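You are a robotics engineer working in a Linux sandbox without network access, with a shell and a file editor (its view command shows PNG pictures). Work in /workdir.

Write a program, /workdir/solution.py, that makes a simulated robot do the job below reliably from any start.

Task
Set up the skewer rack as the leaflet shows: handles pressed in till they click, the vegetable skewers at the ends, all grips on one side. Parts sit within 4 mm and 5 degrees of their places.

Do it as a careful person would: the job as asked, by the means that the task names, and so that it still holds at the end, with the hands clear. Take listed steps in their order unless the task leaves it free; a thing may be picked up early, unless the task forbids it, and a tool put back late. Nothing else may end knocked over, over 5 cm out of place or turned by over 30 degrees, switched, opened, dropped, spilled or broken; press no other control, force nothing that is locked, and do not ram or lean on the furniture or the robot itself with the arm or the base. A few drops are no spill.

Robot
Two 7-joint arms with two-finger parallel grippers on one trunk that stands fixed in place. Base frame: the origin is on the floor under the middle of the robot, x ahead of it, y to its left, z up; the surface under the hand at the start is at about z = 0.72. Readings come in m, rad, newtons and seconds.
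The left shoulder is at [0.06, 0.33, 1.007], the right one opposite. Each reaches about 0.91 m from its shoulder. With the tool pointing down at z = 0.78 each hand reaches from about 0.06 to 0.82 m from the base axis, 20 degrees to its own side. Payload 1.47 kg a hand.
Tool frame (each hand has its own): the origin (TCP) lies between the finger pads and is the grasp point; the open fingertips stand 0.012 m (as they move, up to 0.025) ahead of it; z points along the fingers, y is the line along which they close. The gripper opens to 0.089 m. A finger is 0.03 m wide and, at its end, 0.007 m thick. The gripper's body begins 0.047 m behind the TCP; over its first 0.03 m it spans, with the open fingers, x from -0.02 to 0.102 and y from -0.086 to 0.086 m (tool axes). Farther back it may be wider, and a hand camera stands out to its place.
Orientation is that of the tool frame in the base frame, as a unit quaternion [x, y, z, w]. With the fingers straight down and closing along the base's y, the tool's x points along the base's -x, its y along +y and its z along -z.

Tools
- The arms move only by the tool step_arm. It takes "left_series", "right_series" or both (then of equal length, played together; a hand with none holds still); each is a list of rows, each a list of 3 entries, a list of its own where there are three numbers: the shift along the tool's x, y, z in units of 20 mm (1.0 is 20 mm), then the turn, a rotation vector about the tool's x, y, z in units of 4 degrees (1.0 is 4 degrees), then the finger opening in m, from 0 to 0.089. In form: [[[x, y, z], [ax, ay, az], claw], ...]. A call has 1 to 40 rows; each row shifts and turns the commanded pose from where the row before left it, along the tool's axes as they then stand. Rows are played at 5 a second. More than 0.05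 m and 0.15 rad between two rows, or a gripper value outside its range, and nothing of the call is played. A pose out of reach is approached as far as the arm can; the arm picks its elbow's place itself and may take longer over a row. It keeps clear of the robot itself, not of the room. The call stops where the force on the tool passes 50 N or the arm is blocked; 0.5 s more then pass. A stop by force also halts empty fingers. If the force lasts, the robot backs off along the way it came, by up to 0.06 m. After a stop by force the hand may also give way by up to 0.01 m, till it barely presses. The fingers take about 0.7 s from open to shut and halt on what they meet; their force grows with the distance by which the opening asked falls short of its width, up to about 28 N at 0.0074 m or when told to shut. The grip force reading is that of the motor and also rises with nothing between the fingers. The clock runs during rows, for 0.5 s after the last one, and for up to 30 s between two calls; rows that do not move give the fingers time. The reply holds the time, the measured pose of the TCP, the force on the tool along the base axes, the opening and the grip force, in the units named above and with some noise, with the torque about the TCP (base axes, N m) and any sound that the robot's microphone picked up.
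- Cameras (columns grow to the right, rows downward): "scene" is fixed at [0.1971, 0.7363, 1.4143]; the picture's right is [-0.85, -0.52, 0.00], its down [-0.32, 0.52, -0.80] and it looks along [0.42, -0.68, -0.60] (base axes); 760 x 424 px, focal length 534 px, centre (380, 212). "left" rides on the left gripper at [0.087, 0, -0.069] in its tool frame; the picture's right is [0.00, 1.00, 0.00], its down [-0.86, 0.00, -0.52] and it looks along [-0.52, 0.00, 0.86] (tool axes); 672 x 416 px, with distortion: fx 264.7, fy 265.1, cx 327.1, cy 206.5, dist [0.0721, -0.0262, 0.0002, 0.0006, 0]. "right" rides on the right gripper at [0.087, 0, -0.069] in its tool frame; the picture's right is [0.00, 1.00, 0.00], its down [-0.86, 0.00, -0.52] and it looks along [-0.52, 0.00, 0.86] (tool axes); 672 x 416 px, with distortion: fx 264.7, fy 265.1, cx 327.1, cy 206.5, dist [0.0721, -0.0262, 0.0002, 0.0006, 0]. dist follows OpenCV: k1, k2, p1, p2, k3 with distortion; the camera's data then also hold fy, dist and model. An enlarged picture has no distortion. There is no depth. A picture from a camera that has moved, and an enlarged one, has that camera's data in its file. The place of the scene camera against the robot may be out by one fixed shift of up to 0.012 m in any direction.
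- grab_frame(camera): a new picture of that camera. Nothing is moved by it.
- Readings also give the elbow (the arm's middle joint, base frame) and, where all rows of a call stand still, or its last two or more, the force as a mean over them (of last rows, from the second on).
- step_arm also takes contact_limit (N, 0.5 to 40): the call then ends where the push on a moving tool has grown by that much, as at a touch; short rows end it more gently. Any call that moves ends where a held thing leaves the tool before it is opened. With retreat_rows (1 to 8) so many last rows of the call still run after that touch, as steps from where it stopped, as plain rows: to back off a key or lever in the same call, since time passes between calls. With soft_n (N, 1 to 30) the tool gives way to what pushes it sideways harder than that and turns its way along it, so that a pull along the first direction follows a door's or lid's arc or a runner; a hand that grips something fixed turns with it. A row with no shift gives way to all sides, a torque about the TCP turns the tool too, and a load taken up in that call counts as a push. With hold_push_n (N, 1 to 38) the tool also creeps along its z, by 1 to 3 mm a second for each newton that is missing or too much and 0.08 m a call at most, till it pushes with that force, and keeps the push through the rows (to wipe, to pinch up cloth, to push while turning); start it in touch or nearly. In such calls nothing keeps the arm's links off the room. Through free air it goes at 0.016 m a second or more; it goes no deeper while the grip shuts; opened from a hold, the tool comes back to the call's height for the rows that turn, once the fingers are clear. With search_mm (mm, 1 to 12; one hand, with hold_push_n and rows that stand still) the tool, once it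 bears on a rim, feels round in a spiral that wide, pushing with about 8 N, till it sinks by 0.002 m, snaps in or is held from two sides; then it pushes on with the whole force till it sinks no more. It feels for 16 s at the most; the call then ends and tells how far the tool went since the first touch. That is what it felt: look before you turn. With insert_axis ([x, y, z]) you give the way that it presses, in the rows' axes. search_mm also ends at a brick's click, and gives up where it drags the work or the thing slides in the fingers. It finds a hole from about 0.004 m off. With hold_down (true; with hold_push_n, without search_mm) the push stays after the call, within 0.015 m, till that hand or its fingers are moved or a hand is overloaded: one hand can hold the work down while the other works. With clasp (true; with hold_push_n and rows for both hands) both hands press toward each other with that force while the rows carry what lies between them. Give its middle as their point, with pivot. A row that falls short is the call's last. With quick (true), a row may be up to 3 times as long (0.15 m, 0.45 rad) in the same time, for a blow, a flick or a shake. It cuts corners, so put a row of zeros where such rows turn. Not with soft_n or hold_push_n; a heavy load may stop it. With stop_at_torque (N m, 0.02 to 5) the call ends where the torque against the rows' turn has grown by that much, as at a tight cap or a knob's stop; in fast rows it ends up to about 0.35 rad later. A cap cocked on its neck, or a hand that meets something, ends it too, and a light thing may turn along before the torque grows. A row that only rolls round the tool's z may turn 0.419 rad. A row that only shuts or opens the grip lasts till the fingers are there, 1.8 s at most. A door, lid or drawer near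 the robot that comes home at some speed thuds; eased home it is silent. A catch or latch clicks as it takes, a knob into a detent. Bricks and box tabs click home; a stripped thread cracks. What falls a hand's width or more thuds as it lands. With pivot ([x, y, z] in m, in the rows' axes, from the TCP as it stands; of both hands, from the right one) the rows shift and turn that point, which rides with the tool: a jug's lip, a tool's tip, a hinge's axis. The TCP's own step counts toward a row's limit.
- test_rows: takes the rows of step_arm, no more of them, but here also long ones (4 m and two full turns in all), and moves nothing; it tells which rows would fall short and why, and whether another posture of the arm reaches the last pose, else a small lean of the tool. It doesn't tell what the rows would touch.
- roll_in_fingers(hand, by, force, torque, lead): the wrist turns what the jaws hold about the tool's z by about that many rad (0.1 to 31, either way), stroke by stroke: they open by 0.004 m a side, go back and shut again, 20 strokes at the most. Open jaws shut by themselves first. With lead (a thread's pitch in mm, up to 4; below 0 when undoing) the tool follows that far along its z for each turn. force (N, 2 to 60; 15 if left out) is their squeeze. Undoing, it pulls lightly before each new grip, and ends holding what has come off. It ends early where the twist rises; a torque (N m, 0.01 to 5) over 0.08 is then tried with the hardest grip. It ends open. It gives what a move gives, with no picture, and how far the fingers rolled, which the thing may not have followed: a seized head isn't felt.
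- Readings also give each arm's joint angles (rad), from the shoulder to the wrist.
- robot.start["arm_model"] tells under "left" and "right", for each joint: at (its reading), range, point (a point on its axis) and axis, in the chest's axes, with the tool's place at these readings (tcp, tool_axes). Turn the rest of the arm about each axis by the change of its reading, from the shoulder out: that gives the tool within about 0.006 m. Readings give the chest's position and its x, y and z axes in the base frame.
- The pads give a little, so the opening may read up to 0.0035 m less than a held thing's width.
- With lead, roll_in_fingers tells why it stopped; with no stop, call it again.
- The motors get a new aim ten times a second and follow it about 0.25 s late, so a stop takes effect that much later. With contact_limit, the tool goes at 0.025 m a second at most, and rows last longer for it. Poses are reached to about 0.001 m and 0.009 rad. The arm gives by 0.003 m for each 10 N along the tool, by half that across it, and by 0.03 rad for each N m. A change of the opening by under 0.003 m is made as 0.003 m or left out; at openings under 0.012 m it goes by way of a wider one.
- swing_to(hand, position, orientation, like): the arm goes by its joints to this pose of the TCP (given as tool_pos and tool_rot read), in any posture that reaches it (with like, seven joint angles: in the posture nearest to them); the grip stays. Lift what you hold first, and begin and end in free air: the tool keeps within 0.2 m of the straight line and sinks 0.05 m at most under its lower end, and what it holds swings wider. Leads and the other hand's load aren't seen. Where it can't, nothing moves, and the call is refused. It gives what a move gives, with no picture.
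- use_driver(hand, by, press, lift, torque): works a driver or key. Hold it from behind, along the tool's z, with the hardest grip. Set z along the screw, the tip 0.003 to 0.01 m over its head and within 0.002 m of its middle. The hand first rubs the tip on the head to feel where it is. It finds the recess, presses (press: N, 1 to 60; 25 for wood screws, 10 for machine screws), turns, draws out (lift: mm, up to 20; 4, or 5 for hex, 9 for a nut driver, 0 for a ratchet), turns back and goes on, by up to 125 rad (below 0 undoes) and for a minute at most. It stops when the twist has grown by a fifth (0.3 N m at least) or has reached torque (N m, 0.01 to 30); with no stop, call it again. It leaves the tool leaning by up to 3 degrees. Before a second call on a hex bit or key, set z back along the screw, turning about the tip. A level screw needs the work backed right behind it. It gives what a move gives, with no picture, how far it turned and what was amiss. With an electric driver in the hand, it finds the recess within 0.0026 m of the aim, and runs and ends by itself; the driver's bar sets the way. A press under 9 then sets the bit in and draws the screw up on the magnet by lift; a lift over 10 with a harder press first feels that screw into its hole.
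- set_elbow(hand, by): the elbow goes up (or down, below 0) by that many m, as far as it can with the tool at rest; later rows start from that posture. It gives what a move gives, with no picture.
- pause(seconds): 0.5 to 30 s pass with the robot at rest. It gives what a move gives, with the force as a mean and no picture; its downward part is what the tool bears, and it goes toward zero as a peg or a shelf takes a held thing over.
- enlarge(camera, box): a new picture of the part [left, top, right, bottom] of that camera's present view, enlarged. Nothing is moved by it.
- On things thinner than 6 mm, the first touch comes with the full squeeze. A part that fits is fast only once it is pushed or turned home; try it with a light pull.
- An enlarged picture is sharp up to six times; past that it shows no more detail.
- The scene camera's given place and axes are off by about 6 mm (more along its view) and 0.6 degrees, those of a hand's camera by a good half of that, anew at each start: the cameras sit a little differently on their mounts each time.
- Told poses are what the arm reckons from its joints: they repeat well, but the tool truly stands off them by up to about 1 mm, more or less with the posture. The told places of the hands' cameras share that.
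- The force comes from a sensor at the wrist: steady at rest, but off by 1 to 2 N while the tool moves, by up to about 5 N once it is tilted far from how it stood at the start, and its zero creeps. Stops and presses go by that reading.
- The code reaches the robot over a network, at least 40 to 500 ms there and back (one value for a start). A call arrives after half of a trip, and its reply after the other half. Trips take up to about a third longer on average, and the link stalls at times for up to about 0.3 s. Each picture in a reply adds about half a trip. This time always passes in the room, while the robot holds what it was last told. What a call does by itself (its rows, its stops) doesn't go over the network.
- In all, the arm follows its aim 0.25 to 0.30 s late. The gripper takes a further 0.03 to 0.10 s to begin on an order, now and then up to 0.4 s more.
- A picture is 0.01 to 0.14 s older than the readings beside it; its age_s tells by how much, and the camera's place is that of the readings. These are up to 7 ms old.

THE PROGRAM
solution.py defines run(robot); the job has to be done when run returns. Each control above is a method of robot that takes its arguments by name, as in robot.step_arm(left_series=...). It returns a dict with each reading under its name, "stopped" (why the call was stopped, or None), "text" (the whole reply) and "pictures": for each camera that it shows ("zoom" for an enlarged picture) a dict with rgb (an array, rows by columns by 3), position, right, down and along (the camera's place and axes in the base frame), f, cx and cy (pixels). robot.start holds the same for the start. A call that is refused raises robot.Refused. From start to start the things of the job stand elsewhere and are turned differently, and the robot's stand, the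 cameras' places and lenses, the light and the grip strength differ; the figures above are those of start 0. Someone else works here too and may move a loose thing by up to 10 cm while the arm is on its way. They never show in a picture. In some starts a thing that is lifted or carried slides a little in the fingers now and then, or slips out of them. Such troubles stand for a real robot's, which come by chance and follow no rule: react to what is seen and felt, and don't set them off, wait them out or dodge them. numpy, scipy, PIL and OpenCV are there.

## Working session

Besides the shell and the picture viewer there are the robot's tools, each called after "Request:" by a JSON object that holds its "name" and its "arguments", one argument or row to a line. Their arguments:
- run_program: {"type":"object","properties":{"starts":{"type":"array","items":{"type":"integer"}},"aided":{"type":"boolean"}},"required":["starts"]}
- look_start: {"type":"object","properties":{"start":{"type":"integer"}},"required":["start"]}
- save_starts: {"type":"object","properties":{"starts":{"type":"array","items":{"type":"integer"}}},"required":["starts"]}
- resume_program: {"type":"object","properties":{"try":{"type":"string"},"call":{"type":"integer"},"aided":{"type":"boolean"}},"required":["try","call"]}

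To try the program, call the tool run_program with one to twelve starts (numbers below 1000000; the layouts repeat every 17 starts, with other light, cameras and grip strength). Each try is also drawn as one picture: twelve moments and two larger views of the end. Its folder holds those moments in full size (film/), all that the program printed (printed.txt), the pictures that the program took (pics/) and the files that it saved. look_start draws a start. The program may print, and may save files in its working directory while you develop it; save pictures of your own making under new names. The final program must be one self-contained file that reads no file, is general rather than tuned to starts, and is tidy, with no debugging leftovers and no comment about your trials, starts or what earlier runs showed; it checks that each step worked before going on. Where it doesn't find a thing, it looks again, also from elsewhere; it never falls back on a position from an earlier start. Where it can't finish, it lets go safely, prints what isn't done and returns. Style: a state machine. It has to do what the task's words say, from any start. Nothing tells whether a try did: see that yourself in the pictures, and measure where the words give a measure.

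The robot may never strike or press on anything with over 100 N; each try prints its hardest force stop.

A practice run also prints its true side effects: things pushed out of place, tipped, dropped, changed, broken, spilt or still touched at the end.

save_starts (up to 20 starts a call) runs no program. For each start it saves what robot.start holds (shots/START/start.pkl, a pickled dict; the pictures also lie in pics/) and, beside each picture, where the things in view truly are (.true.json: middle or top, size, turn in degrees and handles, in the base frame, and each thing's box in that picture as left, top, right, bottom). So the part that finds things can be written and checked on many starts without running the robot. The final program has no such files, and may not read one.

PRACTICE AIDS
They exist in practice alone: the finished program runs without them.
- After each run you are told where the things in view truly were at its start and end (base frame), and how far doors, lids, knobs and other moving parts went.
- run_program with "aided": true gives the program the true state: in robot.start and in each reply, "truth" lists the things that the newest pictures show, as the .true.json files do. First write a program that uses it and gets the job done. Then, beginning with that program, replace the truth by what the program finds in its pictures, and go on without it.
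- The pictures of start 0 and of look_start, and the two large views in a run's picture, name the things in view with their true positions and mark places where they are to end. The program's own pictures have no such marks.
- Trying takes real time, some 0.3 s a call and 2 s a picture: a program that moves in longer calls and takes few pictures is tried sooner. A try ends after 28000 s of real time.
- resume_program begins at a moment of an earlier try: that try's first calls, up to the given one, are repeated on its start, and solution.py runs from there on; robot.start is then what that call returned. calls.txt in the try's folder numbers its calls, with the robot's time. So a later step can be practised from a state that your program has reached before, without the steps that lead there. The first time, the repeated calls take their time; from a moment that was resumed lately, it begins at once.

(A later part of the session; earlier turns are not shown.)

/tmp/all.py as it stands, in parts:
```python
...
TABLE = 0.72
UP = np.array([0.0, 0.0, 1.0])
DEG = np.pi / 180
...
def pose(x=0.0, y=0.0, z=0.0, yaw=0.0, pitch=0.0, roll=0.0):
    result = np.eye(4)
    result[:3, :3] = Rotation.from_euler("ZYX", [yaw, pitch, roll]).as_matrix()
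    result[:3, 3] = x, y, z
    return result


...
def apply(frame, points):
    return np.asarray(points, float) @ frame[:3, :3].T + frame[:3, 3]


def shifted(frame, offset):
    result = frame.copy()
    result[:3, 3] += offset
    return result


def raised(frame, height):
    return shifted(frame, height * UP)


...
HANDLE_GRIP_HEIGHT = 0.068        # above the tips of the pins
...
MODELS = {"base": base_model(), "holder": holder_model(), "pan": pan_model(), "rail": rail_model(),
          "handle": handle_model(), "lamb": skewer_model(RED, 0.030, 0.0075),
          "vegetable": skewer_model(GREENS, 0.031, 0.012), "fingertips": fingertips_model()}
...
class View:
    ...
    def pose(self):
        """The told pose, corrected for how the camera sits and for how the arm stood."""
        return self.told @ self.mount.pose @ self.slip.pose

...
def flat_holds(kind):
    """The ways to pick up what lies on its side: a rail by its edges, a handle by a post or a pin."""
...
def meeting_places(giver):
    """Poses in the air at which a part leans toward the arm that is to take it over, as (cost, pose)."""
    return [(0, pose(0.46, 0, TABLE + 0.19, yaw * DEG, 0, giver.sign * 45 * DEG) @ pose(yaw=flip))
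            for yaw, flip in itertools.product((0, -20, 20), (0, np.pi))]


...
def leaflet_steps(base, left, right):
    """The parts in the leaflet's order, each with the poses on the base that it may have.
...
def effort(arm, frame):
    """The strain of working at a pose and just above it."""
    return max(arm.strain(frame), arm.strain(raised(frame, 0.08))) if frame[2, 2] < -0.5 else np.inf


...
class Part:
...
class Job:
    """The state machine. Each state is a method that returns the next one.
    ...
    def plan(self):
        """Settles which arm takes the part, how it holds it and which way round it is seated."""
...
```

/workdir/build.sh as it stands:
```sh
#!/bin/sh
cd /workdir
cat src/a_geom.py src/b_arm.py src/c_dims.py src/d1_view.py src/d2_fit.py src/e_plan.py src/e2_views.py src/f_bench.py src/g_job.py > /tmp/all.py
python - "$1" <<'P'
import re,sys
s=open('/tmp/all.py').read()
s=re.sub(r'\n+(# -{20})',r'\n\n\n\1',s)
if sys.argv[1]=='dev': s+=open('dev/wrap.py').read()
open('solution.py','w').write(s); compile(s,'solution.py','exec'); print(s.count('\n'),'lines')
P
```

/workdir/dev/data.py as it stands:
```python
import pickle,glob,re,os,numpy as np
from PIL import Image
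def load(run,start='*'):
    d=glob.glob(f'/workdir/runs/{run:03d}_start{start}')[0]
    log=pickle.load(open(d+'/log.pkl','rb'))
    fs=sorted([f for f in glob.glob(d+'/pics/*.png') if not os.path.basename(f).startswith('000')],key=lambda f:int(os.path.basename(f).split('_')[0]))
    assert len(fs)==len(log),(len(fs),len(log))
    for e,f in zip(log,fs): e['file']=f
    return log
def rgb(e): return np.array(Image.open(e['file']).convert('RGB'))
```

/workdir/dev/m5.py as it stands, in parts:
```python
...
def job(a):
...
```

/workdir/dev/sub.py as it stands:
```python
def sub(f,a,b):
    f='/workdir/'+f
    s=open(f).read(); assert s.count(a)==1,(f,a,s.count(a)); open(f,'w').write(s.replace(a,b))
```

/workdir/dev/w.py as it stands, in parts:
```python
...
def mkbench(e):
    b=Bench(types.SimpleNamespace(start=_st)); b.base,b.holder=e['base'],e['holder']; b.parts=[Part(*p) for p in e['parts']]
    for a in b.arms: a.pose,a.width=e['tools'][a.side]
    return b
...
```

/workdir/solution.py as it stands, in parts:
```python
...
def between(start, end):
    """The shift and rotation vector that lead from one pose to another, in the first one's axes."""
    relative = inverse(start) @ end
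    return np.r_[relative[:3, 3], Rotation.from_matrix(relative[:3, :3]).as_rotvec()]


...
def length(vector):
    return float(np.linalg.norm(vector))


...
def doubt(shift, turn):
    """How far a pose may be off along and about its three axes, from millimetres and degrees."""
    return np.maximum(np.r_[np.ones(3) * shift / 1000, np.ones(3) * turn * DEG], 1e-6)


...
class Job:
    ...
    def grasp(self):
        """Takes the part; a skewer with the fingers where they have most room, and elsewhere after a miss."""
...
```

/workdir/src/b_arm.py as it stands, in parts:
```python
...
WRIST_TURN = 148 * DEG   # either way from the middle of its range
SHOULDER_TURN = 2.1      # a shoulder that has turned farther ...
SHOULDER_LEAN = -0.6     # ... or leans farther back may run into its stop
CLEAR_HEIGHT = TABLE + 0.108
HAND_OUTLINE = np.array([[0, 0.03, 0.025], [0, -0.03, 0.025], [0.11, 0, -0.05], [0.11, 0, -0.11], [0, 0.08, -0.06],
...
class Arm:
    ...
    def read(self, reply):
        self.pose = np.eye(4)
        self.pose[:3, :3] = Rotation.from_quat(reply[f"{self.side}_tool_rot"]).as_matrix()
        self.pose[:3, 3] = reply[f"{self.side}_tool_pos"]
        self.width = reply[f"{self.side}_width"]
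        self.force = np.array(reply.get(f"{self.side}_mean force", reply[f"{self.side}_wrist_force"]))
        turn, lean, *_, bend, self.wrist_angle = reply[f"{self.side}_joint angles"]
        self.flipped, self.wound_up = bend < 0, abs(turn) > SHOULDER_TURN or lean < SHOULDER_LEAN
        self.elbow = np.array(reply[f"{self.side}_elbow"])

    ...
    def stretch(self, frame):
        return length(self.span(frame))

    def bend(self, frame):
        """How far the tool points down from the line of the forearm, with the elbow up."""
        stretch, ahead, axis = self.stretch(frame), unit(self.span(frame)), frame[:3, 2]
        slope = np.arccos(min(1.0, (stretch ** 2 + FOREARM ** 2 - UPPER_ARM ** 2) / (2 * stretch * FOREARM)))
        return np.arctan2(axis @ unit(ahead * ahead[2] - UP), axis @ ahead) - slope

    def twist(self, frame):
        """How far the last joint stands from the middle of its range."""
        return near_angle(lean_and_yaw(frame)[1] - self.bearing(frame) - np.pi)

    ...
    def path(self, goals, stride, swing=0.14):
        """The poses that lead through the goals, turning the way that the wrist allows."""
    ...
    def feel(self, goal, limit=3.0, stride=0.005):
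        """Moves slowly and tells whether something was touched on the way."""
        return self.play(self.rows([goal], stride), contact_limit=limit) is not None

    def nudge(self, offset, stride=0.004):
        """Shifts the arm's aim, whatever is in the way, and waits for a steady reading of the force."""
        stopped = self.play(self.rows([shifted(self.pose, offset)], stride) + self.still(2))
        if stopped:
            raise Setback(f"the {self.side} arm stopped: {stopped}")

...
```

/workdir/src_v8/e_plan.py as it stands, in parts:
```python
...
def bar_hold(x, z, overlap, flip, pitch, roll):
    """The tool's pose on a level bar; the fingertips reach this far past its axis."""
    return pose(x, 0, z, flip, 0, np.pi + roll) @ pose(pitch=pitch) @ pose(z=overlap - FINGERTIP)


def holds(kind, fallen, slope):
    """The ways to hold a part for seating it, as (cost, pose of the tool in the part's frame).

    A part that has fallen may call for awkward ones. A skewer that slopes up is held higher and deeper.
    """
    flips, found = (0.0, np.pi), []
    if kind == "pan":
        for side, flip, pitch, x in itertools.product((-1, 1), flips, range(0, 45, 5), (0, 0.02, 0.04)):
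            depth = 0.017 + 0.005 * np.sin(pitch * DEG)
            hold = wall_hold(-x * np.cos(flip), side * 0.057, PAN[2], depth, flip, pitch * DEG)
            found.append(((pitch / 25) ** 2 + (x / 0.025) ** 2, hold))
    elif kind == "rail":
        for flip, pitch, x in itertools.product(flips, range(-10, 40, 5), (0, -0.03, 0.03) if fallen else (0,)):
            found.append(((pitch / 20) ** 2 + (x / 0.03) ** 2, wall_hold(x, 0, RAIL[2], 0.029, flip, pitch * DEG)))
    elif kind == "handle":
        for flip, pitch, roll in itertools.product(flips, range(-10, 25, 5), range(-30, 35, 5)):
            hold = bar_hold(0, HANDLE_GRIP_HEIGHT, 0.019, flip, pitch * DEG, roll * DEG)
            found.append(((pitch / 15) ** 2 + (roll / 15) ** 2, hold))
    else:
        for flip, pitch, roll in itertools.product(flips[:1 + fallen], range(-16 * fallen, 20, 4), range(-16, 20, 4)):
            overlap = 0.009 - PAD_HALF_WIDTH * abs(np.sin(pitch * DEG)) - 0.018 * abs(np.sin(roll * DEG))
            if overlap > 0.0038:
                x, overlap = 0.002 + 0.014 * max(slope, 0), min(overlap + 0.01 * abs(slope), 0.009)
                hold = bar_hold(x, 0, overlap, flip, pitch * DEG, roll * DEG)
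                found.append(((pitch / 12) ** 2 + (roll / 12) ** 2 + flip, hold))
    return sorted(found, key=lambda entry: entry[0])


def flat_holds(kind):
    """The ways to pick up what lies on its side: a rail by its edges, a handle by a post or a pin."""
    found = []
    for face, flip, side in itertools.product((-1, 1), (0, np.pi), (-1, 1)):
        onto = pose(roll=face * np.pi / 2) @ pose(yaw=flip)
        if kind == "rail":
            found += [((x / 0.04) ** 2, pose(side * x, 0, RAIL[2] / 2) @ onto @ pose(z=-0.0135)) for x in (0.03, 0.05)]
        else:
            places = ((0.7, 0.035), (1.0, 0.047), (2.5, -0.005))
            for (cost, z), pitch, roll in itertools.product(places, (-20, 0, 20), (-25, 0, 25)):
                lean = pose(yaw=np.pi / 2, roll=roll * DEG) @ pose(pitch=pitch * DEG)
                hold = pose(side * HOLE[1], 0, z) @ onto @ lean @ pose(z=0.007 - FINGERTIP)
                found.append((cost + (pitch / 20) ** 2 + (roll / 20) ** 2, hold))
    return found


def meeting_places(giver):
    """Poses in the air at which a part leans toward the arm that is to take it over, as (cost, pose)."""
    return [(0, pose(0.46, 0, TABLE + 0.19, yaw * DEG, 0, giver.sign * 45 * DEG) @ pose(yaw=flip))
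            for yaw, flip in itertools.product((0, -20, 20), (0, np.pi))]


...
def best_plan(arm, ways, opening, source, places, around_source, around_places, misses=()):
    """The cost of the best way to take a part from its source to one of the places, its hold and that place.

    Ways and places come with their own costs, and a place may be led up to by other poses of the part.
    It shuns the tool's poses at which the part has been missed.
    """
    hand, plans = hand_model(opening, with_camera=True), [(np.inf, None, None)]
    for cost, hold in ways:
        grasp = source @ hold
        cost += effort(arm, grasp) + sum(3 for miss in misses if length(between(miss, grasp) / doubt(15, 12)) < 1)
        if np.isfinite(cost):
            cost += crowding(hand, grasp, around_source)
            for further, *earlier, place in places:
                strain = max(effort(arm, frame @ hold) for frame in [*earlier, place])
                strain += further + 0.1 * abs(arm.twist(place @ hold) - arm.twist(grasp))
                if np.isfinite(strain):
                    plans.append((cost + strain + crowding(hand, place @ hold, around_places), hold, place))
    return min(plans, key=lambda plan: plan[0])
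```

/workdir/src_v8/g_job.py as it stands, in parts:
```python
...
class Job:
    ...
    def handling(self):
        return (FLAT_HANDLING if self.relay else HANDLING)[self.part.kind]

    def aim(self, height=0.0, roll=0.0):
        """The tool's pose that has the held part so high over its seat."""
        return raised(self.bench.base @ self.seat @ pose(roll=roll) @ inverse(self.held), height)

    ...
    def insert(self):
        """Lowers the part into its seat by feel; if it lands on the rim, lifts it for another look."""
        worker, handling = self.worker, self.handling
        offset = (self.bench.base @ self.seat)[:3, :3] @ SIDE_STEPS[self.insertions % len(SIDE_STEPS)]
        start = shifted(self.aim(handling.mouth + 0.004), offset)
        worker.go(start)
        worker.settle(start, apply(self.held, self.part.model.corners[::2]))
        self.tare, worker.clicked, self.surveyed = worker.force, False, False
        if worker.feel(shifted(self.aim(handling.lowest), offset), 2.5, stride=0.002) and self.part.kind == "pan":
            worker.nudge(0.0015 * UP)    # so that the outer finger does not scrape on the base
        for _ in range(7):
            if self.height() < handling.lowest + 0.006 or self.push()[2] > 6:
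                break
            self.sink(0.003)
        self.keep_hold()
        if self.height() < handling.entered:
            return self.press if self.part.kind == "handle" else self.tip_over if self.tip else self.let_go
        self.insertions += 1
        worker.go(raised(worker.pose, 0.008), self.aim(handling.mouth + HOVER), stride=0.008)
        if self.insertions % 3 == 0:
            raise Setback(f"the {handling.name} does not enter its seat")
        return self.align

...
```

```bash
cd /workdir && python - <<'E'
import sys; sys.path.insert(0,'dev')
from sub import sub
sub('src/b_arm.py','''        turn, lean, *_, bend, self.wrist_angle = reply[f"{self.side}_joint angles"]
        self.flipped, self.wound_up = bend < 0, abs(turn) > SHOULDER_TURN or lean < SHOULDER_LEAN
''','''        _, _, roll, _, _, bend, self.wrist_angle = reply[f"{self.side}_joint angles"]
        self.flipped, self.wound_up = bend < 0, abs(roll) > SHOULDER_ROLL
''')
sub('src/b_arm.py','''SHOULDER_TURN = 2.1      # a shoulder that has turned farther ...
SHOULDER_LEAN = -0.6     # ... or leans farther back may run into its stop
''','''SHOULDER_ROLL = 1.2      # with the upper arm rolled farther, the shoulder may wind up to its stop
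''')
sub('src/g_job.py','''        if worker.feel(shifted(self.aim(handling.lowest), offset), 2.5, stride=0.002) and self.part.kind == "pan":
            worker.nudge(0.0015 * UP)    # so that the outer finger does not scrape on the base
''','''        is_pan = self.part.kind == "pan"    # the finger on its outside may meet the base
        if worker.feel(shifted(self.aim(handling.lowest), offset), 2.5, stride=0.001 if is_pan else 0.002) and is_pan:
            worker.nudge(0.0015 * UP)
''')
sub('src/e_plan.py','''        for flip, pitch, roll in itertools.product(flips, range(-10, 25, 5), range(-30, 35, 5)):
            hold = bar_hold(0, HANDLE_GRIP_HEIGHT, 0.019, flip, pitch * DEG, roll * DEG)
            found.append(((pitch / 15) ** 2 + (roll / 15) ** 2, hold))
''','''        asides = (0, -0.007, 0.007) if fallen else (0,)
        for flip, pitch, roll, x in itertools.product(flips, range(-10, 25, 5), range(-30, 35, 5), asides):
            hold = bar_hold(x, HANDLE_GRIP_HEIGHT, 0.019, flip, pitch * DEG, roll * DEG)
            found.append(((pitch / 15) ** 2 + (roll / 15) ** 2 + (x / 0.007) ** 2, hold))
''')
sub('src/e_plan.py','itertools.product(places, (-20, 0, 20), (-25, 0, 25))','itertools.product(places, (-40, -20, 0, 20, 40), (-25, 0, 25))')
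E
cat dev/inj_resume.py; cat dev/w.py | head -40
```

```text
# ---- restore the state of an earlier try
def _inject(job,tap):
    L=pickle.load(open('/workdir/runs/__RUN__/log.pkl','rb')); e=L[__K__]
    st=pickle.load(open('/workdir/shots/0/start.pkl','rb')); tap.start=dict(tap.start); tap.start['pictures']=st['pictures']
    for a in ('left','right'): tap.start[a+'_joint angles']=st[a+'_joint angles']
    def calibrate(self):
        b=self.bench; b.base,b.holder,b.calibrated=e['base'],e['holder'],True; b.parts=[Part(*p) for p in e['parts']]
        for a in b.arms:
            b.mounts[a]=Body(None,e['mounts'][a.side]); b.tints[a]=[x for x in L[:__K__] if x.get('side')==a.side and 'tint' in x][-1]['tint']
            a.read(tap.pause(seconds=0.5)); a.opening=min(a.width+0.02,WIDE_OPEN)
        self.steps=leaflet_steps(b.base,*b.arms)
        for p in b.parts:
            if p.seat is not None: p.seat=[s for _,S in self.steps for s in S if np.allclose(s,p.seat)][0]
            elif p.kind==e['kind'] and np.allclose(p.pose,e['part']): p.fallen,p.lost,p.origin=True,e['last_seen'],p.pose
        self.worker=getattr(b,e['worker']); return self.recover
    Job.calibrate=calibrate; choose0=Job.choose; n=[]
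    def choose(self):
        n.append(len(self.todo)); return self.finish if n[-1]<n[0] else choose0(self)
    Job.choose=choose
# helpers for logs of the state machine
import sys,glob,os,pickle,types; sys.path.insert(0,'/workdir/dev')
from data import *
for f in sorted(glob.glob('/workdir/src/*.py')): exec(compile(open(f).read(),f,'exec'))
cv2.setNumThreads(1)
np.set_printoptions(precision=1,suppress=True,linewidth=200)
MM=np.r_[[1e3]*3,[1/DEG]*3]
NAMES={'base':'rack base','pan':'drip pan','rail':'notched rail','handle':'rack handle','lamb':'lamb skewer','vegetable':'vegetable skewer','holder':'rail holder'}
CEN={'base':[0,0,.011],'pan':[0,0,.013],'rail':[0,0,.03],'handle':[0,0,.038],'lamb':[.091,0,0],'vegetable':[.091,0,0],'holder':[0,0,.01]}
def tnear(truth,kind,P):
    c=[(length(apply(P,CEN[kind])-t['centre']),i,t) for i,t in enumerate(truth) if NAMES[kind] in t['name']]
    if not c: return None
    t=min(c)[2]; y=t['yaw']*DEG+(np.pi/2 if kind in('handle','lamb','vegetable') else 0); y=heading(P)+near_angle(2*(y-heading(P)))/2
    return pose(*t['centre'],y)@pose(*-np.array(CEN[kind]))
def off(truth,kind,P):
    T=tnear(truth,kind,P)
    return None if T is None else np.r_[(apply(P,CEN[kind])-apply(T,CEN[kind]))@T[:3,:3],between(T,P)[3:]]*MM
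def mkview(e,tint=None):
    pic=dict(e['cam']); pic['rgb']=im=rgb(e)
    v=View(pic,e.get('tint',np.ones(3)) if tint is None else tint,Body(None,e['mounts'][e['side']]),[Body(hand_model(w,s!=e['side']),P) for s,(P,w) in e['tools'].items()]); v.raw=im; v.e=e; return v
_st=pickle.load(open('/workdir/shots/0/start.pkl','rb'))
def mkbench(e):
    b=Bench(types.SimpleNamespace(start=_st)); b.base,b.holder=e['base'],e['holder']; b.parts=[Part(*p) for p in e['parts']]
    for a in b.arms: a.pose,a.width=e['tools'][a.side]
    return b
def draw(v,bodies,others=(),S=1.5,crop=None):
    im=cv2.resize(v.raw,None,fx=S,fy=S,interpolation=cv2.INTER_CUBIC).copy()
    for b in bodies:
        P,N,C,_=v.outline(b); ok=v.shows(P,list(bodies)+list(others))
        uv=(v.project(P)[0]+0.5)*S-0.5
        for p,c in zip(uv[ok],C[ok]): cv2.circle(im,tuple(np.round(p*8).astype(int)),9,[(255,255,0),(0,255,255),(0,255,0)][c],-1,cv2.LINE_AA,3)
    if crop is not None:
        uv=v.project(crop)[0]*S; lo=np.clip(uv.min(0)-25,0,None).astype(int); hi=(uv.max(0)+25).astype(int); im=im[lo[1]:hi[1],lo[0]:hi[0]]
    return im
def sheet(ims,out='/workdir/v/a.png',cols=2):
    w=max(i.shape[1] for i in ims); h=max(i.shape[0] for i in ims); M=np.zeros((h*((len(ims)+cols-1)//cols),w*cols,3),np.uint8)
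    for k,i in enumerate(ims): M[k//cols*h:k//cols*h+i.shape[0],k%cols*w:k%cols*w+i.shape[1]]=i
    Image.fromarray(M).save(out)
def calls(run,s): return pickle.load(open(f'/workdir/runs/{run:03d}_start{s}/calls.pkl','rb'))
```

```bash
cd /workdir && cat > /tmp/pl.py <<'E'
exec(open('/workdir/dev/w.py').read())
import time
for run,idx in (('033_start75',None),('033_start78',None),('033_start67',None),('033_start79',None)):
    L=pickle.load(open(f'runs/{run}/log.pkl','rb')); ks=[k for k,e in enumerate(L) if 'found' in e and e['kind']=='handle']
    for k in ks[1:6:2]:
        e=L[k]; job=Job(types.SimpleNamespace(start=_st,Refused=RuntimeError)); job.bench=b=mkbench(e); job.steps=leaflet_steps(b.base,*b.arms)
        for p in b.parts:
            if p.seat is not None: p.seat=[s for _,S in job.steps for s in S if np.allclose(s,p.seat)][0]
            elif p.kind==e['kind'] and np.allclose(p.pose,e['part']): job.part=p
        job.part.pose,job.part.fallen,job.part.slot=e['found'],True,None
        t=time.time()
        try:
            job.plan(); g=job.part.pose@job.hold
            print(run,k,'tilt %.0f'%np.degrees(np.arccos(e['found'][2,2])),job.worker.side,'hold',job.hold[:3,3]*1e3,job.hold[:3,2],'tool tilt %.0f'%np.degrees(np.arccos(-g[2,2])),job.relay and ('second',job.relay[1][:3,3]*1e3,job.relay[1][:3,2]),'%.1fs'%(time.time()-t))
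        except Setback as s: print(run,k,'tilt %.0f'%np.degrees(np.arccos(e['found'][2,2])),s,e['found'][:3,3],e['found'][:3,2],'%.1fs'%(time.time()-t))
E
python /tmp/pl.py
```

```text
033_start75 52 tilt 120 left hold [30. 18. 47.] [ 0. -1.  0.] tool tilt 30 ('second', array([-8.6,  1. , 73.7]), array([ 0.3, -0.2, -1. ])) 0.8s
033_start75 62 tilt 118 left hold [30. 18. 47.] [ 0. -1.  0.] tool tilt 28 ('second', array([-8.6,  1. , 73.7]), array([ 0.3, -0.2, -1. ])) 0.8s
033_start78 52 tilt 128 no arm can take the handle to its seat [0.7 0.1 0.8] [-0.8 -0.1 -0.6] 0.2s
033_start78 62 tilt 129 no arm can take the handle to its seat [0.7 0.1 0.8] [-0.8 -0.1 -0.6] 0.3s
033_start78 72 tilt 128 no arm can take the handle to its seat [0.7 0.1 0.8] [-0.8 -0.1 -0.6] 0.2s
033_start67 52 tilt 88 left hold [30. 18. -5.] [ 0. -1.  0.] tool tilt 2 ('second', array([-1. ,  0.5, 73.9]), array([ 0.2, -0.1, -1. ])) 1.2s
033_start67 78 tilt 147 no arm can take the handle to its seat [0.6 0.4 0.8] [-0.5  0.1 -0.8] 0.1s
033_start67 84 tilt 147 right hold [30. 18. 35.] [ 0. -1.  0.] tool tilt 57 ('second', array([-7.5, -0. , 74. ]), array([ 0.1,  0. , -1. ])) 1.5s
033_start79 71 tilt 146 no arm can take the handle to its seat [0.5 0.4 0.8] [-0.5  0.2 -0.8] 0.1s
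033_start79 77 tilt 160 no arm can take the handle to its seat [0.5 0.1 0.8] [-0.3  0.2 -0.9] 0.2s
033_start79 83 tilt 149 no arm can take the handle to its seat [0.5 0.4 0.8] [-0.5  0.2 -0.9] 0.1s
```

```bash
cd /workdir && cat > /tmp/pl2.py <<'E'
exec(open('/workdir/dev/w.py').read())
np.set_printoptions(precision=2)
L=pickle.load(open('runs/033_start78/log.pkl','rb')); e=L[52]; b=mkbench(e); F=e['found']; print(F)
for arm in b.arms:
    for cost,h in flat_holds('handle'):
        g=F@h
        if g[2,2]<-0.5 and abs(h[2,3]-0.035)<0.012 and h[0,3]>0 and abs(h[0,2])<0.1:
            m=[effort(arm,p@h) for _,p in meeting_places(arm)]
            print(arm.side,h[:3,3],h[:3,2],'tilt %.0f eff %.1f twist %.0f stretch %.3f bend %.2f'%(np.degrees(np.arccos(-g[2,2])),effort(arm,g),arm.twist(g)/DEG,arm.stretch(g),arm.bend(g)),'meet',np.array(m),np.array([arm.twist(p@h)/DEG for _,p in meeting_places(arm)]).round())
E
python /tmp/pl2.py
```

```text
[[-0.32 -0.54 -0.78  0.67]
 [-0.8   0.59 -0.08  0.14]
 [ 0.51  0.6  -0.62  0.78]
 [ 0.    0.    0.    1.  ]]
left [0.03 0.02 0.03] [ 0. -1.  0.] tilt 53 eff inf twist 179 stretch 0.389 bend -0.35 meet [ 0. inf  0. inf inf inf] [-69. 146. -89. 130. -46. 161.]
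left [0.03 0.02 0.03] [ 0.   -0.94  0.34] tilt 39 eff inf twist 172 stretch 0.442 bend 0.33 meet [inf inf inf inf inf inf] [-75. 142. -95. 124. -52. 158.]
left [0.03 0.01 0.02] [ 0.   -0.77  0.64] tilt 31 eff inf twist 168 stretch 0.524 bend 1.01 meet [inf inf inf inf inf inf] [-78. 136. -97. 116. -55. 155.]
left [0.03 0.02 0.05] [ 0. -1.  0.] tilt 53 eff inf twist 180 stretch 0.383 bend -0.39 meet [0.  inf 0.  inf 0.9 inf] [-68. 146. -88. 131. -45. 161.]
left [0.03 0.02 0.04] [ 0.   -0.94  0.34] tilt 39 eff inf twist 173 stretch 0.434 bend 0.30 meet [inf inf inf inf inf inf] [-74. 142. -94. 125. -51. 159.]
left [0.03 0.01 0.04] [ 0.   -0.77  0.64] tilt 31 eff inf twist 168 stretch 0.515 bend 0.98 meet [inf inf inf inf inf inf] [-77. 136. -96. 117. -54. 155.]
left [0.03 0.01 0.02] [ 0.   -0.77  0.64] tilt 31 eff 0.0 twist -12 stretch 0.524 bend 1.01 meet [inf inf inf inf inf inf] [102. -44.  83. -64. 125. -25.]
left [0.03 0.02 0.03] [ 0.   -0.94  0.34] tilt 39 eff 0.8 twist -8 stretch 0.442 bend 0.33 meet [inf inf inf inf inf inf] [105. -38.  85. -56. 128. -22.]
left [0.03 0.02 0.03] [ 0. -1.  0.] tilt 53 eff inf twist -1 stretch 0.389 bend -0.35 meet [ 0. inf  0. inf inf inf] [111. -34.  91. -50. 134. -19.]
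left [0.03 0.01 0.04] [ 0.   -0.77  0.64] tilt 31 eff 0.0 twist -12 stretch 0.515 bend 0.98 meet [inf inf inf inf inf inf] [103. -44.  84. -63. 126. -25.]
left [0.03 0.02 0.04] [ 0.   -0.94  0.34] tilt 39 eff inf twist -7 stretch 0.434 bend 0.30 meet [inf inf inf inf inf inf] [106. -38.  86. -55. 129. -21.]
left [0.03 0.02 0.05] [ 0. -1.  0.] tilt 53 eff inf twist -0 stretch 0.383 bend -0.39 meet [0.    inf 0.    inf 1.29  inf] [112. -34.  92. -49. 135. -19.]
right [0.03 0.02 0.03] [ 0. -1.  0.] tilt 53 eff inf twist 117 stretch 0.667 bend 1.77 meet [ inf 0.08  inf  inf  inf 0.  ] [-142.   66. -156.   39. -127.   89.]
right [0.03 0.02 0.03] [ 0.   -0.94  0.34] tilt 39 eff inf twist 116 stretch 0.713 bend 1.93 meet [inf inf inf inf inf inf] [-137.   73. -153.   45. -121.   95.]
right [0.03 0.01 0.02] [ 0.   -0.77  0.64] tilt 31 eff inf twist 116 stretch 0.761 bend 2.06 meet [inf inf inf inf inf inf] [-131.   76. -149.   48. -113.   98.]
right [0.03 0.02 0.05] [ 0. -1.  0.] tilt 53 eff inf twist 116 stretch 0.661 bend 1.77 meet [ inf 0.07  inf  inf  inf 0.  ] [-142.   65. -156.   38. -127.   88.]
right [0.03 0.02 0.04] [ 0.   -0.94  0.34] tilt 39 eff inf twist 115 stretch 0.707 bend 1.93 meet [inf inf inf inf inf inf] [-138.   72. -154.   44. -122.   94.]
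right [0.03 0.01 0.04] [ 0.   -0.77  0.64] tilt 31 eff inf twist 115 stretch 0.754 bend 2.05 meet [inf inf inf inf inf inf] [-132.   75. -150.   47. -114.   97.]
right [0.03 0.01 0.02] [ 0.   -0.77  0.64] tilt 31 eff inf twist -64 stretch 0.761 bend 2.06 meet [inf inf inf inf inf inf] [  49. -104.   31. -132.   67.  -82.]
right [0.03 0.02 0.03] [ 0.   -0.94  0.34] tilt 39 eff inf twist -64 stretch 0.713 bend 1.93 meet [inf inf inf inf inf inf] [  43. -107.   27. -135.   59.  -85.]
right [0.03 0.02 0.03] [ 0. -1.  0.] tilt 53 eff inf twist -63 stretch 0.667 bend 1.77 meet [ inf 0.08  inf  inf  inf 0.  ] [  38. -114.   24. -141.   53.  -91.]
right [0.03 0.01 0.04] [ 0.   -0.77  0.64] tilt 31 eff inf twist -65 stretch 0.754 bend 2.05 meet [inf inf inf inf inf inf] [  48. -105.   30. -133.   66.  -83.]
right [0.03 0.02 0.04] [ 0.   -0.94  0.34] tilt 39 eff inf twist -65 stretch 0.707 bend 1.93 meet [inf inf inf inf inf inf] [  42. -108.   26. -136.   58.  -86.]
right [0.03 0.02 0.05] [ 0. -1.  0.] tilt 53 eff inf twist -64 stretch 0.661 bend 1.77 meet [ inf 0.07  inf  inf  inf 0.  ] [  38. -115.   24. -142.   53.  -92.]
```

```bash
cd /workdir && python - <<'E'
import sys; sys.path.insert(0,'dev')
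from sub import sub
sub('src/e_plan.py','''    return [(0, pose(0.46, 0, TABLE + 0.19, yaw * DEG, 0, giver.sign * 45 * DEG) @ pose(yaw=flip))
            for yaw, flip in itertools.product((0, -20, 20), (0, np.pi))]
''','''    return [(cost, pose(0.46, 0, TABLE + 0.19, yaw * DEG, 0, giver.sign * lean * DEG) @ pose(yaw=flip))
            for (cost, lean), yaw, flip in itertools.product(((0, 45), (2, 73)), (0, -20, 20), (0, np.pi))]
''')
E
python /tmp/pl.py
cat > /tmp/pl3.py <<'E'
import sys
src=sys.argv[1]
import re
s=open('/workdir/dev/w.py').read().replace("'/workdir/src/*.py'",repr(f'/workdir/{src}/*.py')); exec(s)
import time
L=pickle.load(open('runs/033_start78/log.pkl','rb')); e=L[52]; rng=np.random.default_rng(0); out=collections.Counter(); t=time.time()
for kind,tilts in (('handle',(88,88,110,125,60)),('rail',(90,70))):
  for tilt in tilts:
    for n in range(16):
        job=Job(types.SimpleNamespace(start=_st,Refused=RuntimeError)); job.bench=b=mkbench(e); job.steps=leaflet_steps(b.base,*b.arms)
        b.parts=[p for p in b.parts if p.seat is None]; job.steps=[s for s in job.steps if s[0]==kind]
        P=pose(yaw=rng.uniform(0,6.28))@pose(roll=tilt*DEG); c=np.r_[rng.uniform(0.45,0.72),rng.uniform(-0.25,-0.12),0]*(1,rng.choice([1,1]),1); c[1]=rng.choice([c[1],0.17])
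        P=shifted(P,c-apply(P,MODELS[kind].middle)*(1,1,0)); P=raised(P,TABLE+0.002-apply(P,MODELS[kind].corners)[:,2].min())
        job.part=Part(kind,P,fallen=True); b.parts.append(job.part)
        try: job.plan(); out[kind,tilt,'lean %.0f'%np.degrees(np.arccos(job.relay[0][2,2])) if job.relay else 'direct']+=1
        except Setback: out[kind,tilt,'none']+=1
print(src,sorted(out.items()),'%.0fs'%(time.time()-t))
E
python /tmp/pl3.py src_v8 & python /tmp/pl3.py src; wait
```

```text
033_start75 52 tilt 120 left hold [30. 18. 47.] [ 0. -1.  0.] tool tilt 30 ('second', array([-8.6,  1. , 73.7]), array([ 0.3, -0.2, -1. ])) 1.0s
033_start75 62 tilt 118 left hold [30. 18. 47.] [ 0. -1.  0.] tool tilt 28 ('second', array([-8.6,  1. , 73.7]), array([ 0.3, -0.2, -1. ])) 1.0s
033_start78 52 tilt 128 left hold [-30.   16.9 -11.2] [ 0.  -0.9  0.3] tool tilt 39 ('second', array([ 1. ,  2. , 73.6]), array([-0.2, -0.3, -0.9])) 0.5s
033_start78 62 tilt 129 left hold [-30.   16.9 -11.2] [ 0.  -0.9  0.3] tool tilt 40 ('second', array([ 1. ,  2. , 73.6]), array([-0.2, -0.3, -0.9])) 0.5s
033_start78 72 tilt 128 left hold [-30.   16.9 -11.2] [ 0.  -0.9  0.3] tool tilt 39 ('second', array([ 1. ,  2. , 73.6]), array([-0.2, -0.3, -0.9])) 0.5s
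033_start67 52 tilt 88 left hold [30. 18. -5.] [ 0. -1.  0.] tool tilt 2 ('second', array([-1. ,  0.5, 73.9]), array([ 0.2, -0.1, -1. ])) 1.3s
033_start67 78 tilt 147 left hold [ 30.  -13.8  23.4] [-0.   0.8  0.6] tool tilt 17 ('second', array([-8. , -2.5, 73.4]), array([ 0.2,  0.4, -0.9])) 0.3s
033_start67 84 tilt 147 right hold [30. 18. 35.] [ 0. -1.  0.] tool tilt 57 ('second', array([-7.5, -0. , 74. ]), array([ 0.1,  0. , -1. ])) 1.7s
033_start79 71 tilt 146 no arm can take the handle to its seat [0.5 0.4 0.8] [-0.5  0.2 -0.8] 0.2s
033_start79 77 tilt 160 right hold [ 37.1 -15.3  28.8] [-0.4  0.9  0.3] tool tilt 51 ('second', array([ 1. , -2.5, 73.4]), array([-0.2,  0.4, -0.9])) 0.3s
033_start79 83 tilt 149 no arm can take the handle to its seat [0.5 0.4 0.8] [-0.5  0.2 -0.9] 0.2s
src_v8 [(('handle', 60, 'direct'), 13), (('handle', 60, 'lean 45'), 3), (('handle', 88, 'lean 45'), 32), (('handle', 110, 'lean 45'), 16), (('handle', 125, 'lean 45'), 15), (('handle', 125, 'none'), 1), (('rail', 70, 'lean 45'), 14), (('rail', 70, 'none'), 2), (('rail', 90, 'lean 45'), 16)] 49s
src [(('handle', 60, 'direct'), 12), (('handle', 60, 'lean 45'), 4), (('handle', 88, 'lean 45'), 32), (('handle', 110, 'lean 45'), 16), (('handle', 125, 'lean 45'), 15), (('handle', 125, 'lean 73'), 1), (('rail', 70, 'lean 45'), 14), (('rail', 70, 'none'), 2), (('rail', 90, 'lean 45'), 16)] 115s
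```

```bash
cd /workdir && for s in 67 79; do echo == $s; grep -n "relay\|DROP\|likeliest\|^[a-z_]*: \|width\|hand_over" runs/033_start$s/out.txt | sed -n '/DROP/,$p' | cut -c1-170 | grep -v "likeliest.*xx" | head -48; done
```

```text
== 67
58:    DROP handle from [0.513, 0.276, 0.727] tool [0.536, 0.245, 0.901] [([0.545, 0.391, 0.765], -15.0, 0), ([0.522, 0.297, 0.733], 53.0, 88)]
66:    #47 likeliest 0.67 err [-0.1  0.5  0.7] yaw -0.0 tilt 88.0/88 cpu 41
67:    #50 likeliest 0.67 err [0.  0.4 0.7] yaw 0.0 tilt 87.6/88 cpu 78
69:     left relay True hold [30. 18. -5.] [ 0. -1.  0.] tilt 2
71:     width 0.006
72:  hand_over t=362 call 159 
73:     width 0.0156
91:     width 0.0156
92:carry: INJECTED u 0.37
94:    DROP handle from [0.545, 0.392, 0.727] tool [0.516, 0.266, 0.9] [([0.588, 0.485, 0.737], 79.0, 108), ([0.716, -0.004, 0.767], -12.0, 0)]
102:    #73 likeliest 0.32 err [-119.5  -18.4   25.2] yaw 74.8 tilt 155.4/108 cpu 109
103:    #76 likeliest 0.31 err [-114.1  -30.8    1.8] yaw 87.0 tilt 146.8/108 cpu 140
104:    #79 likeliest 0.30 err [104.9 178.5 140.4] yaw -36.7 tilt 142.0/0 cpu 162
105:    #82 likeliest 0.28 err [ 98.8 195.  125. ] yaw -34.6 tilt 147.1/0 cpu 194
106:    #85 likeliest 0.66 err [ 1.   1.3 -0.5] yaw -0.5 tilt 107.5/108 cpu 219
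107:    #88 likeliest 0.64 err [ 0.8  0.7 -0.3] yaw -0.4 tilt 107.9/108 cpu 257
109:     left relay True hold [30. 18. 35.] [ 0. -1.  0.] tilt 18
111:grasp: the fingers met something above the handle
120:    #95 likeliest 0.69 err [ 0.5  1.  -1.2] yaw -0.3 tilt 108.3/108 cpu 284
121:    #98 likeliest 0.66 err [ 0.4  0.4 -0.9] yaw -0.4 tilt 108.0/108 cpu 318
123:     left relay True hold [30. 18. 35.] [ 0. -1.  0.] tilt 18
125:grasp: the fingers met something above the handle
134:    #105 likeliest 0.69 err [ 1.   0.9 -0.6] yaw -0.4 tilt 107.9/108 cpu 343
135:    #108 likeliest 0.67 err [ 0.9  0.8 -0.4] yaw -0.3 tilt 107.9/108 cpu 376
137:     left relay True hold [-30.  18.  35.] [ 0. -1.  0.] tilt 18
139:grasp: the fingers met something above the handle
148:    #115 likeliest 0.67 err [ 0.7  1.2 -1. ] yaw -0.0 tilt 106.5/106 cpu 404
149:    #118 likeliest 0.66 err [ 0.6  0.9 -0.7] yaw -0.0 tilt 106.5/106 cpu 440
151:     left relay True hold [-30.  18.  35.] [ 0. -1.  0.] tilt 17
153:grasp: the fingers met something above the handle
162:    #125 likeliest 0.66 err [ 0.8  1.1 -1. ] yaw 0.0 tilt 106.7/106 cpu 466
163:    #128 likeliest 0.66 err [ 0.6  0.9 -0.9] yaw 0.1 tilt 106.5/106 cpu 501
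165:     left relay True hold [30.  16.9 41.2] [-0.  -0.9 -0.3] tilt 36
167:grasp: the fingers met something above the handle
176:    #135 likeliest 0.65 err [ 0.8  0.8 -0.4] yaw 0.2 tilt 106.2/106 cpu 527
177:    #138 likeliest 0.64 err [ 0.8  0.6 -0.2] yaw 0.1 tilt 105.8/106 cpu 563
179:     left relay True hold [30. 18. 35.] [ 0. -1.  0.] tilt 16
181:grasp: the fingers met something above the handle
190:    #145 likeliest 0.66 err [ 0.9  0.8 -0.5] yaw 0.1 tilt 106.0/106 cpu 590
191:    #148 likeliest 0.64 err [ 0.8  0.6 -0.3] yaw 0.0 tilt 105.8/106 cpu 623
193:     left relay True hold [-30.   16.9  41.2] [-0.  -0.9 -0.3] tilt 36
195:grasp: the fingers met something above the handle
204:    #155 likeliest 0.66 err [ 0.9  0.8 -0.7] yaw 0.0 tilt 105.7/106 cpu 650
205:    #158 likeliest 0.65 err [ 0.8  0.6 -0.5] yaw -0.0 tilt 105.8/106 cpu 684
207:     left relay True hold [30. 18. -5.] [ 0. -1.  0.] tilt 16
209:     width 0.006
210:  hand_over t=1677 call 468 
211:     width 0.0156
== 79
55:    DROP rail from [0.533, 0.345, 0.726] tool [0.533, 0.346, 0.812] [([0.533, 0.345, 0.756], -108.0, 2), ([0.655, 0.015, 0.758], 171.0, 0)]
64:     left relay False hold [ 0.  0. 56.] [ 0. -0. -1.] tilt 2
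66:     width 0.0027
78:     width 0.0152
79:carry: INJECTED u 0.15
81:    DROP handle from [0.459, 0.306, 0.727] tool [0.49, 0.283, 0.906] [([0.496, 0.42, 0.765], -18.0, 0), ([0.339, 0.446, 0.727], 139.0, 88)]
89:    #66 likeliest 0.34 err [13.6 -7.3 11.5] yaw 9.0 tilt 133.1/0 cpu 53
90:    #69 likeliest 0.30 err [22.5 -0.5 16.3] yaw 3.3 tilt 145.6/0 cpu 85
91:    #72 likeliest 0.28 err [-201.5  -38.3 -240.7] yaw 60.4 tilt 122.8/0 cpu 105
92:    #75 likeliest 0.32 err [-293.9   43.6  -57.9] yaw 13.0 tilt 160.4/0 cpu 136
93:    #78 likeliest 0.34 err [ 0.6 -9.  13.3] yaw -1.2 tilt 137.1/0 cpu 158
94:    #81 likeliest 0.31 err [ 5.9  1.9 13.4] yaw 1.9 tilt 148.9/0 cpu 190
95:    #84 likeliest 0.35 err [146.1   9.4  26.4] yaw 12.0 tilt 114.5/0 cpu 215
96:    #87 likeliest 0.34 err [147.5  -2.2  24.8] yaw 10.3 tilt 108.5/0 cpu 253
97:    #90 likeliest 0.57 err [-0.2  0.8  0.7] yaw 0.2 tilt 87.8/88 cpu 276
98:    #93 likeliest 0.59 err [-0.3  0.5  0.7] yaw 0.2 tilt 87.6/88 cpu 309
100:     left relay True hold [30. 18. 47.] [ 0. -1.  0.] tilt 2
102:grasp: the fingers met something above the handle
111:    #100 likeliest 0.59 err [-0.9  0.7  0.1] yaw -0.1 tilt 87.7/88 cpu 335
112:    #103 likeliest 0.60 err [-0.7  0.6  0.1] yaw -0.1 tilt 87.7/88 cpu 368
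114:     left relay True hold [30. 18. 47.] [ 0. -1.  0.] tilt 3
116:grasp: the fingers met something above the handle
125:    #110 likeliest 0.56 err [-0.1  0.3 -0.3] yaw 0.5 tilt 87.8/88 cpu 394
126:    #113 likeliest 0.59 err [-0.1  0.4 -0.5] yaw 0.6 tilt 88.0/88 cpu 430
128:     left relay True hold [30. 18. 47.] [ 0. -1.  0.] tilt 2
130:grasp: the fingers met something above the handle
139:    #120 likeliest 0.55 err [ 0.2  0.1 -0.3] yaw 0.2 tilt 87.8/88 cpu 457
140:    #123 likeliest 0.58 err [ 0.2  0.5 -0.3] yaw 0.2 tilt 88.2/88 cpu 492
142:     left relay True hold [30. 18. 47.] [ 0. -1.  0.] tilt 2
144:grasp: the fingers met something above the handle
153:    #130 likeliest 0.55 err [ 0.1  0.8 -0.2] yaw -0.1 tilt 87.9/88 cpu 517
154:    #133 likeliest 0.59 err [ 0.2  0.7 -0.1] yaw -0.1 tilt 87.8/88 cpu 551
156:     left relay True hold [30. 18. -5.] [ 0. -1.  0.] tilt 2
158:     width 0.0061
159:  hand_over t=1311 call 376 
160:     width 0.0156
178:     width 0.0156
179:carry: INJECTED u 0.17
181:    DROP handle from [0.496, 0.42, 0.727] tool [0.497, 0.408, 0.9] [([0.496, 0.421, 0.765], -18.0, 0), ([0.793, 0.064, 0.767], 171.0, 0)]
190:     left relay False hold [-0. -0. 74.] [ 0.  0. -1.] tilt 0
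192:     width 0.0156
```

```bash
cd /workdir && python - <<'E'
import sys; sys.path.insert(0,'dev')
from sub import sub
sub('src/e_plan.py','(1.0, 0.047)','(1.0, 0.041)')
sub('src/e_plan.py','''        cost += effort(arm, grasp) + sum(3 for miss in misses if length(between(miss, grasp) / doubt(15, 12)) < 1)
''','''        near = [between(miss, grasp) for miss in misses if length(miss[:3, 3] - grasp[:3, 3]) < 0.015]
        cost += effort(arm, grasp) + sum(4 if length(move[3:]) < 12 * DEG else 2 for move in near)
''')
sub('src/e_plan.py',"It shuns the tool's poses at which the part has been missed.","It shuns the spots at which the part has been missed, and most of all the very same poses.")
E
python /tmp/pl.py | head -6; ./build.sh final && python dev/lint.py; cat dev/mkdrop.sh; cat dev/inj_drop.py 2>/dev/null | head -50; grep -h "INJECTED" runs/033_start*/out.txt | wc -l; head -c 1500 runs/033_start78/solution.py >/dev/null; tail -32 runs/033_start78/solution.py | head -12
```

```text
033_start75 52 tilt 120 left hold [37.6 16.3 35. ] [-0.4 -0.9  0. ] tool tilt 38 ('second', array([-8. ,  1.5, 73.7]), array([ 0.2, -0.3, -1. ])) 1.0s
033_start75 62 tilt 118 left hold [37.6 16.3 35. ] [-0.4 -0.9  0. ] tool tilt 37 ('second', array([-8. ,  1.5, 73.7]), array([ 0.2, -0.3, -1. ])) 1.0s
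033_start78 52 tilt 128 left hold [-30.   16.9 -11.2] [ 0.  -0.9  0.3] tool tilt 39 ('second', array([ 1. ,  2. , 73.6]), array([-0.2, -0.3, -0.9])) 0.5s
033_start78 62 tilt 129 left hold [-30.   16.9 -11.2] [ 0.  -0.9  0.3] tool tilt 40 ('second', array([ 1. ,  2. , 73.6]), array([-0.2, -0.3, -0.9])) 0.5s
033_start78 72 tilt 128 left hold [-30.   16.9 -11.2] [ 0.  -0.9  0.3] tool tilt 39 ('second', array([ 1. ,  2. , 73.6]), array([-0.2, -0.3, -0.9])) 0.5s
033_start67 52 tilt 88 left hold [30. 18. -5.] [ 0. -1.  0.] tool tilt 2 ('second', array([-1. ,  0.5, 73.9]), array([ 0.2, -0.1, -1. ])) 1.3s
1903 lines
undefined set()
unused {None}
attrs never read set()
attrs never set set()
long lines [] 1903
#!/bin/sh
cd /workdir; ./build.sh dev; sed "s/__DROPS__/$1/; s/__SEED__/$2/; s/__RANGE__/$3/; s/__STOP__/$4/g" dev/inj_drop.py >> solution.py; python -c "compile(open('solution.py').read(),'s','exec')"


# ---- drop injection
import random as _rnd
_DROPS=__DROPS__
def _inject(job,tap):
    rng=_rnd.Random(int(tap.start['left_tool_pos'][0]*1e4+tap.start['right_tool_pos'][1]*1e4)+__SEED__)
    carry0=Job.carry; done=[]
    def carry(self):
        part=self.part
        if part.kind not in _DROPS or part in done or sum(p.kind==part.kind for p in done)>=_DROPS[part.kind]: return carry0(self)
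        done.append(part); self.now='carry'; w=self.worker
        self.post_watcher()
        rows=w.rows(w.route(self.aim())[:-1],0.03); n=len(rows); u=rng.uniform(*__RANGE__)
        if u<0.85:
            k=max(1,int(n*u/0.85)); rows=rows[:k+2]
            for r in rows[k:]: r[2]=self.handling.thickness+0.012
            w.opening=self.handling.thickness+0.012; w.play(rows)
        else:
            w.play(rows); w.go(self.aim(self.handling.mouth+HOVER)); w.grip(self.handling.thickness+0.012)
        tap.pause(seconds=1.0)
        raise Setback('INJECTED u %.2f'%u)
    Job.carry=carry
    if __STOP__:
        choose0=Job.choose
        def choose(self):
            return self.finish if self.todo and self.todo[0][0]==__STOP__ else choose0(self)
        Job.choose=choose
    tip0=Job.tip_over
    def tip_over(self):
        r=tip0(self); print('     TIP',round(self.tip/DEG),self.worker.side,'push',self.push(),'h %.1f'%((self.worker.pose[2,3]-self.aim(0,self.tip)[2,3])*1e3)); return r
    Job.tip_over=tip_over
14


# ---- drop injection
import random as _rnd
_DROPS={'handle':2}
def _inject(job,tap):
    rng=_rnd.Random(int(tap.start['left_tool_pos'][0]*1e4+tap.start['right_tool_pos'][1]*1e4)+77)
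    carry0=Job.carry; done=[]
    def carry(self):
        part=self.part
        if part.kind not in _DROPS or part in done or sum(p.kind==part.kind for p in done)>=_DROPS[part.kind]: return carry0(self)
        done.append(part); self.now='carry'; w=self.worker
```

```bash
cd /workdir && rm -rf src_v9 && cp -r src src_v9 && grep -n "rng.uniform" runs/033_start78/solution.py; sh dev/mkdrop.sh "{'handle':2}" 77 "(0.1,0.42)" "'lamb'"
```

```text
2015:        rows=w.rows(w.route(self.aim())[:-1],0.03); n=len(rows); u=rng.uniform(*(0.1,0.42))
2012 lines
```

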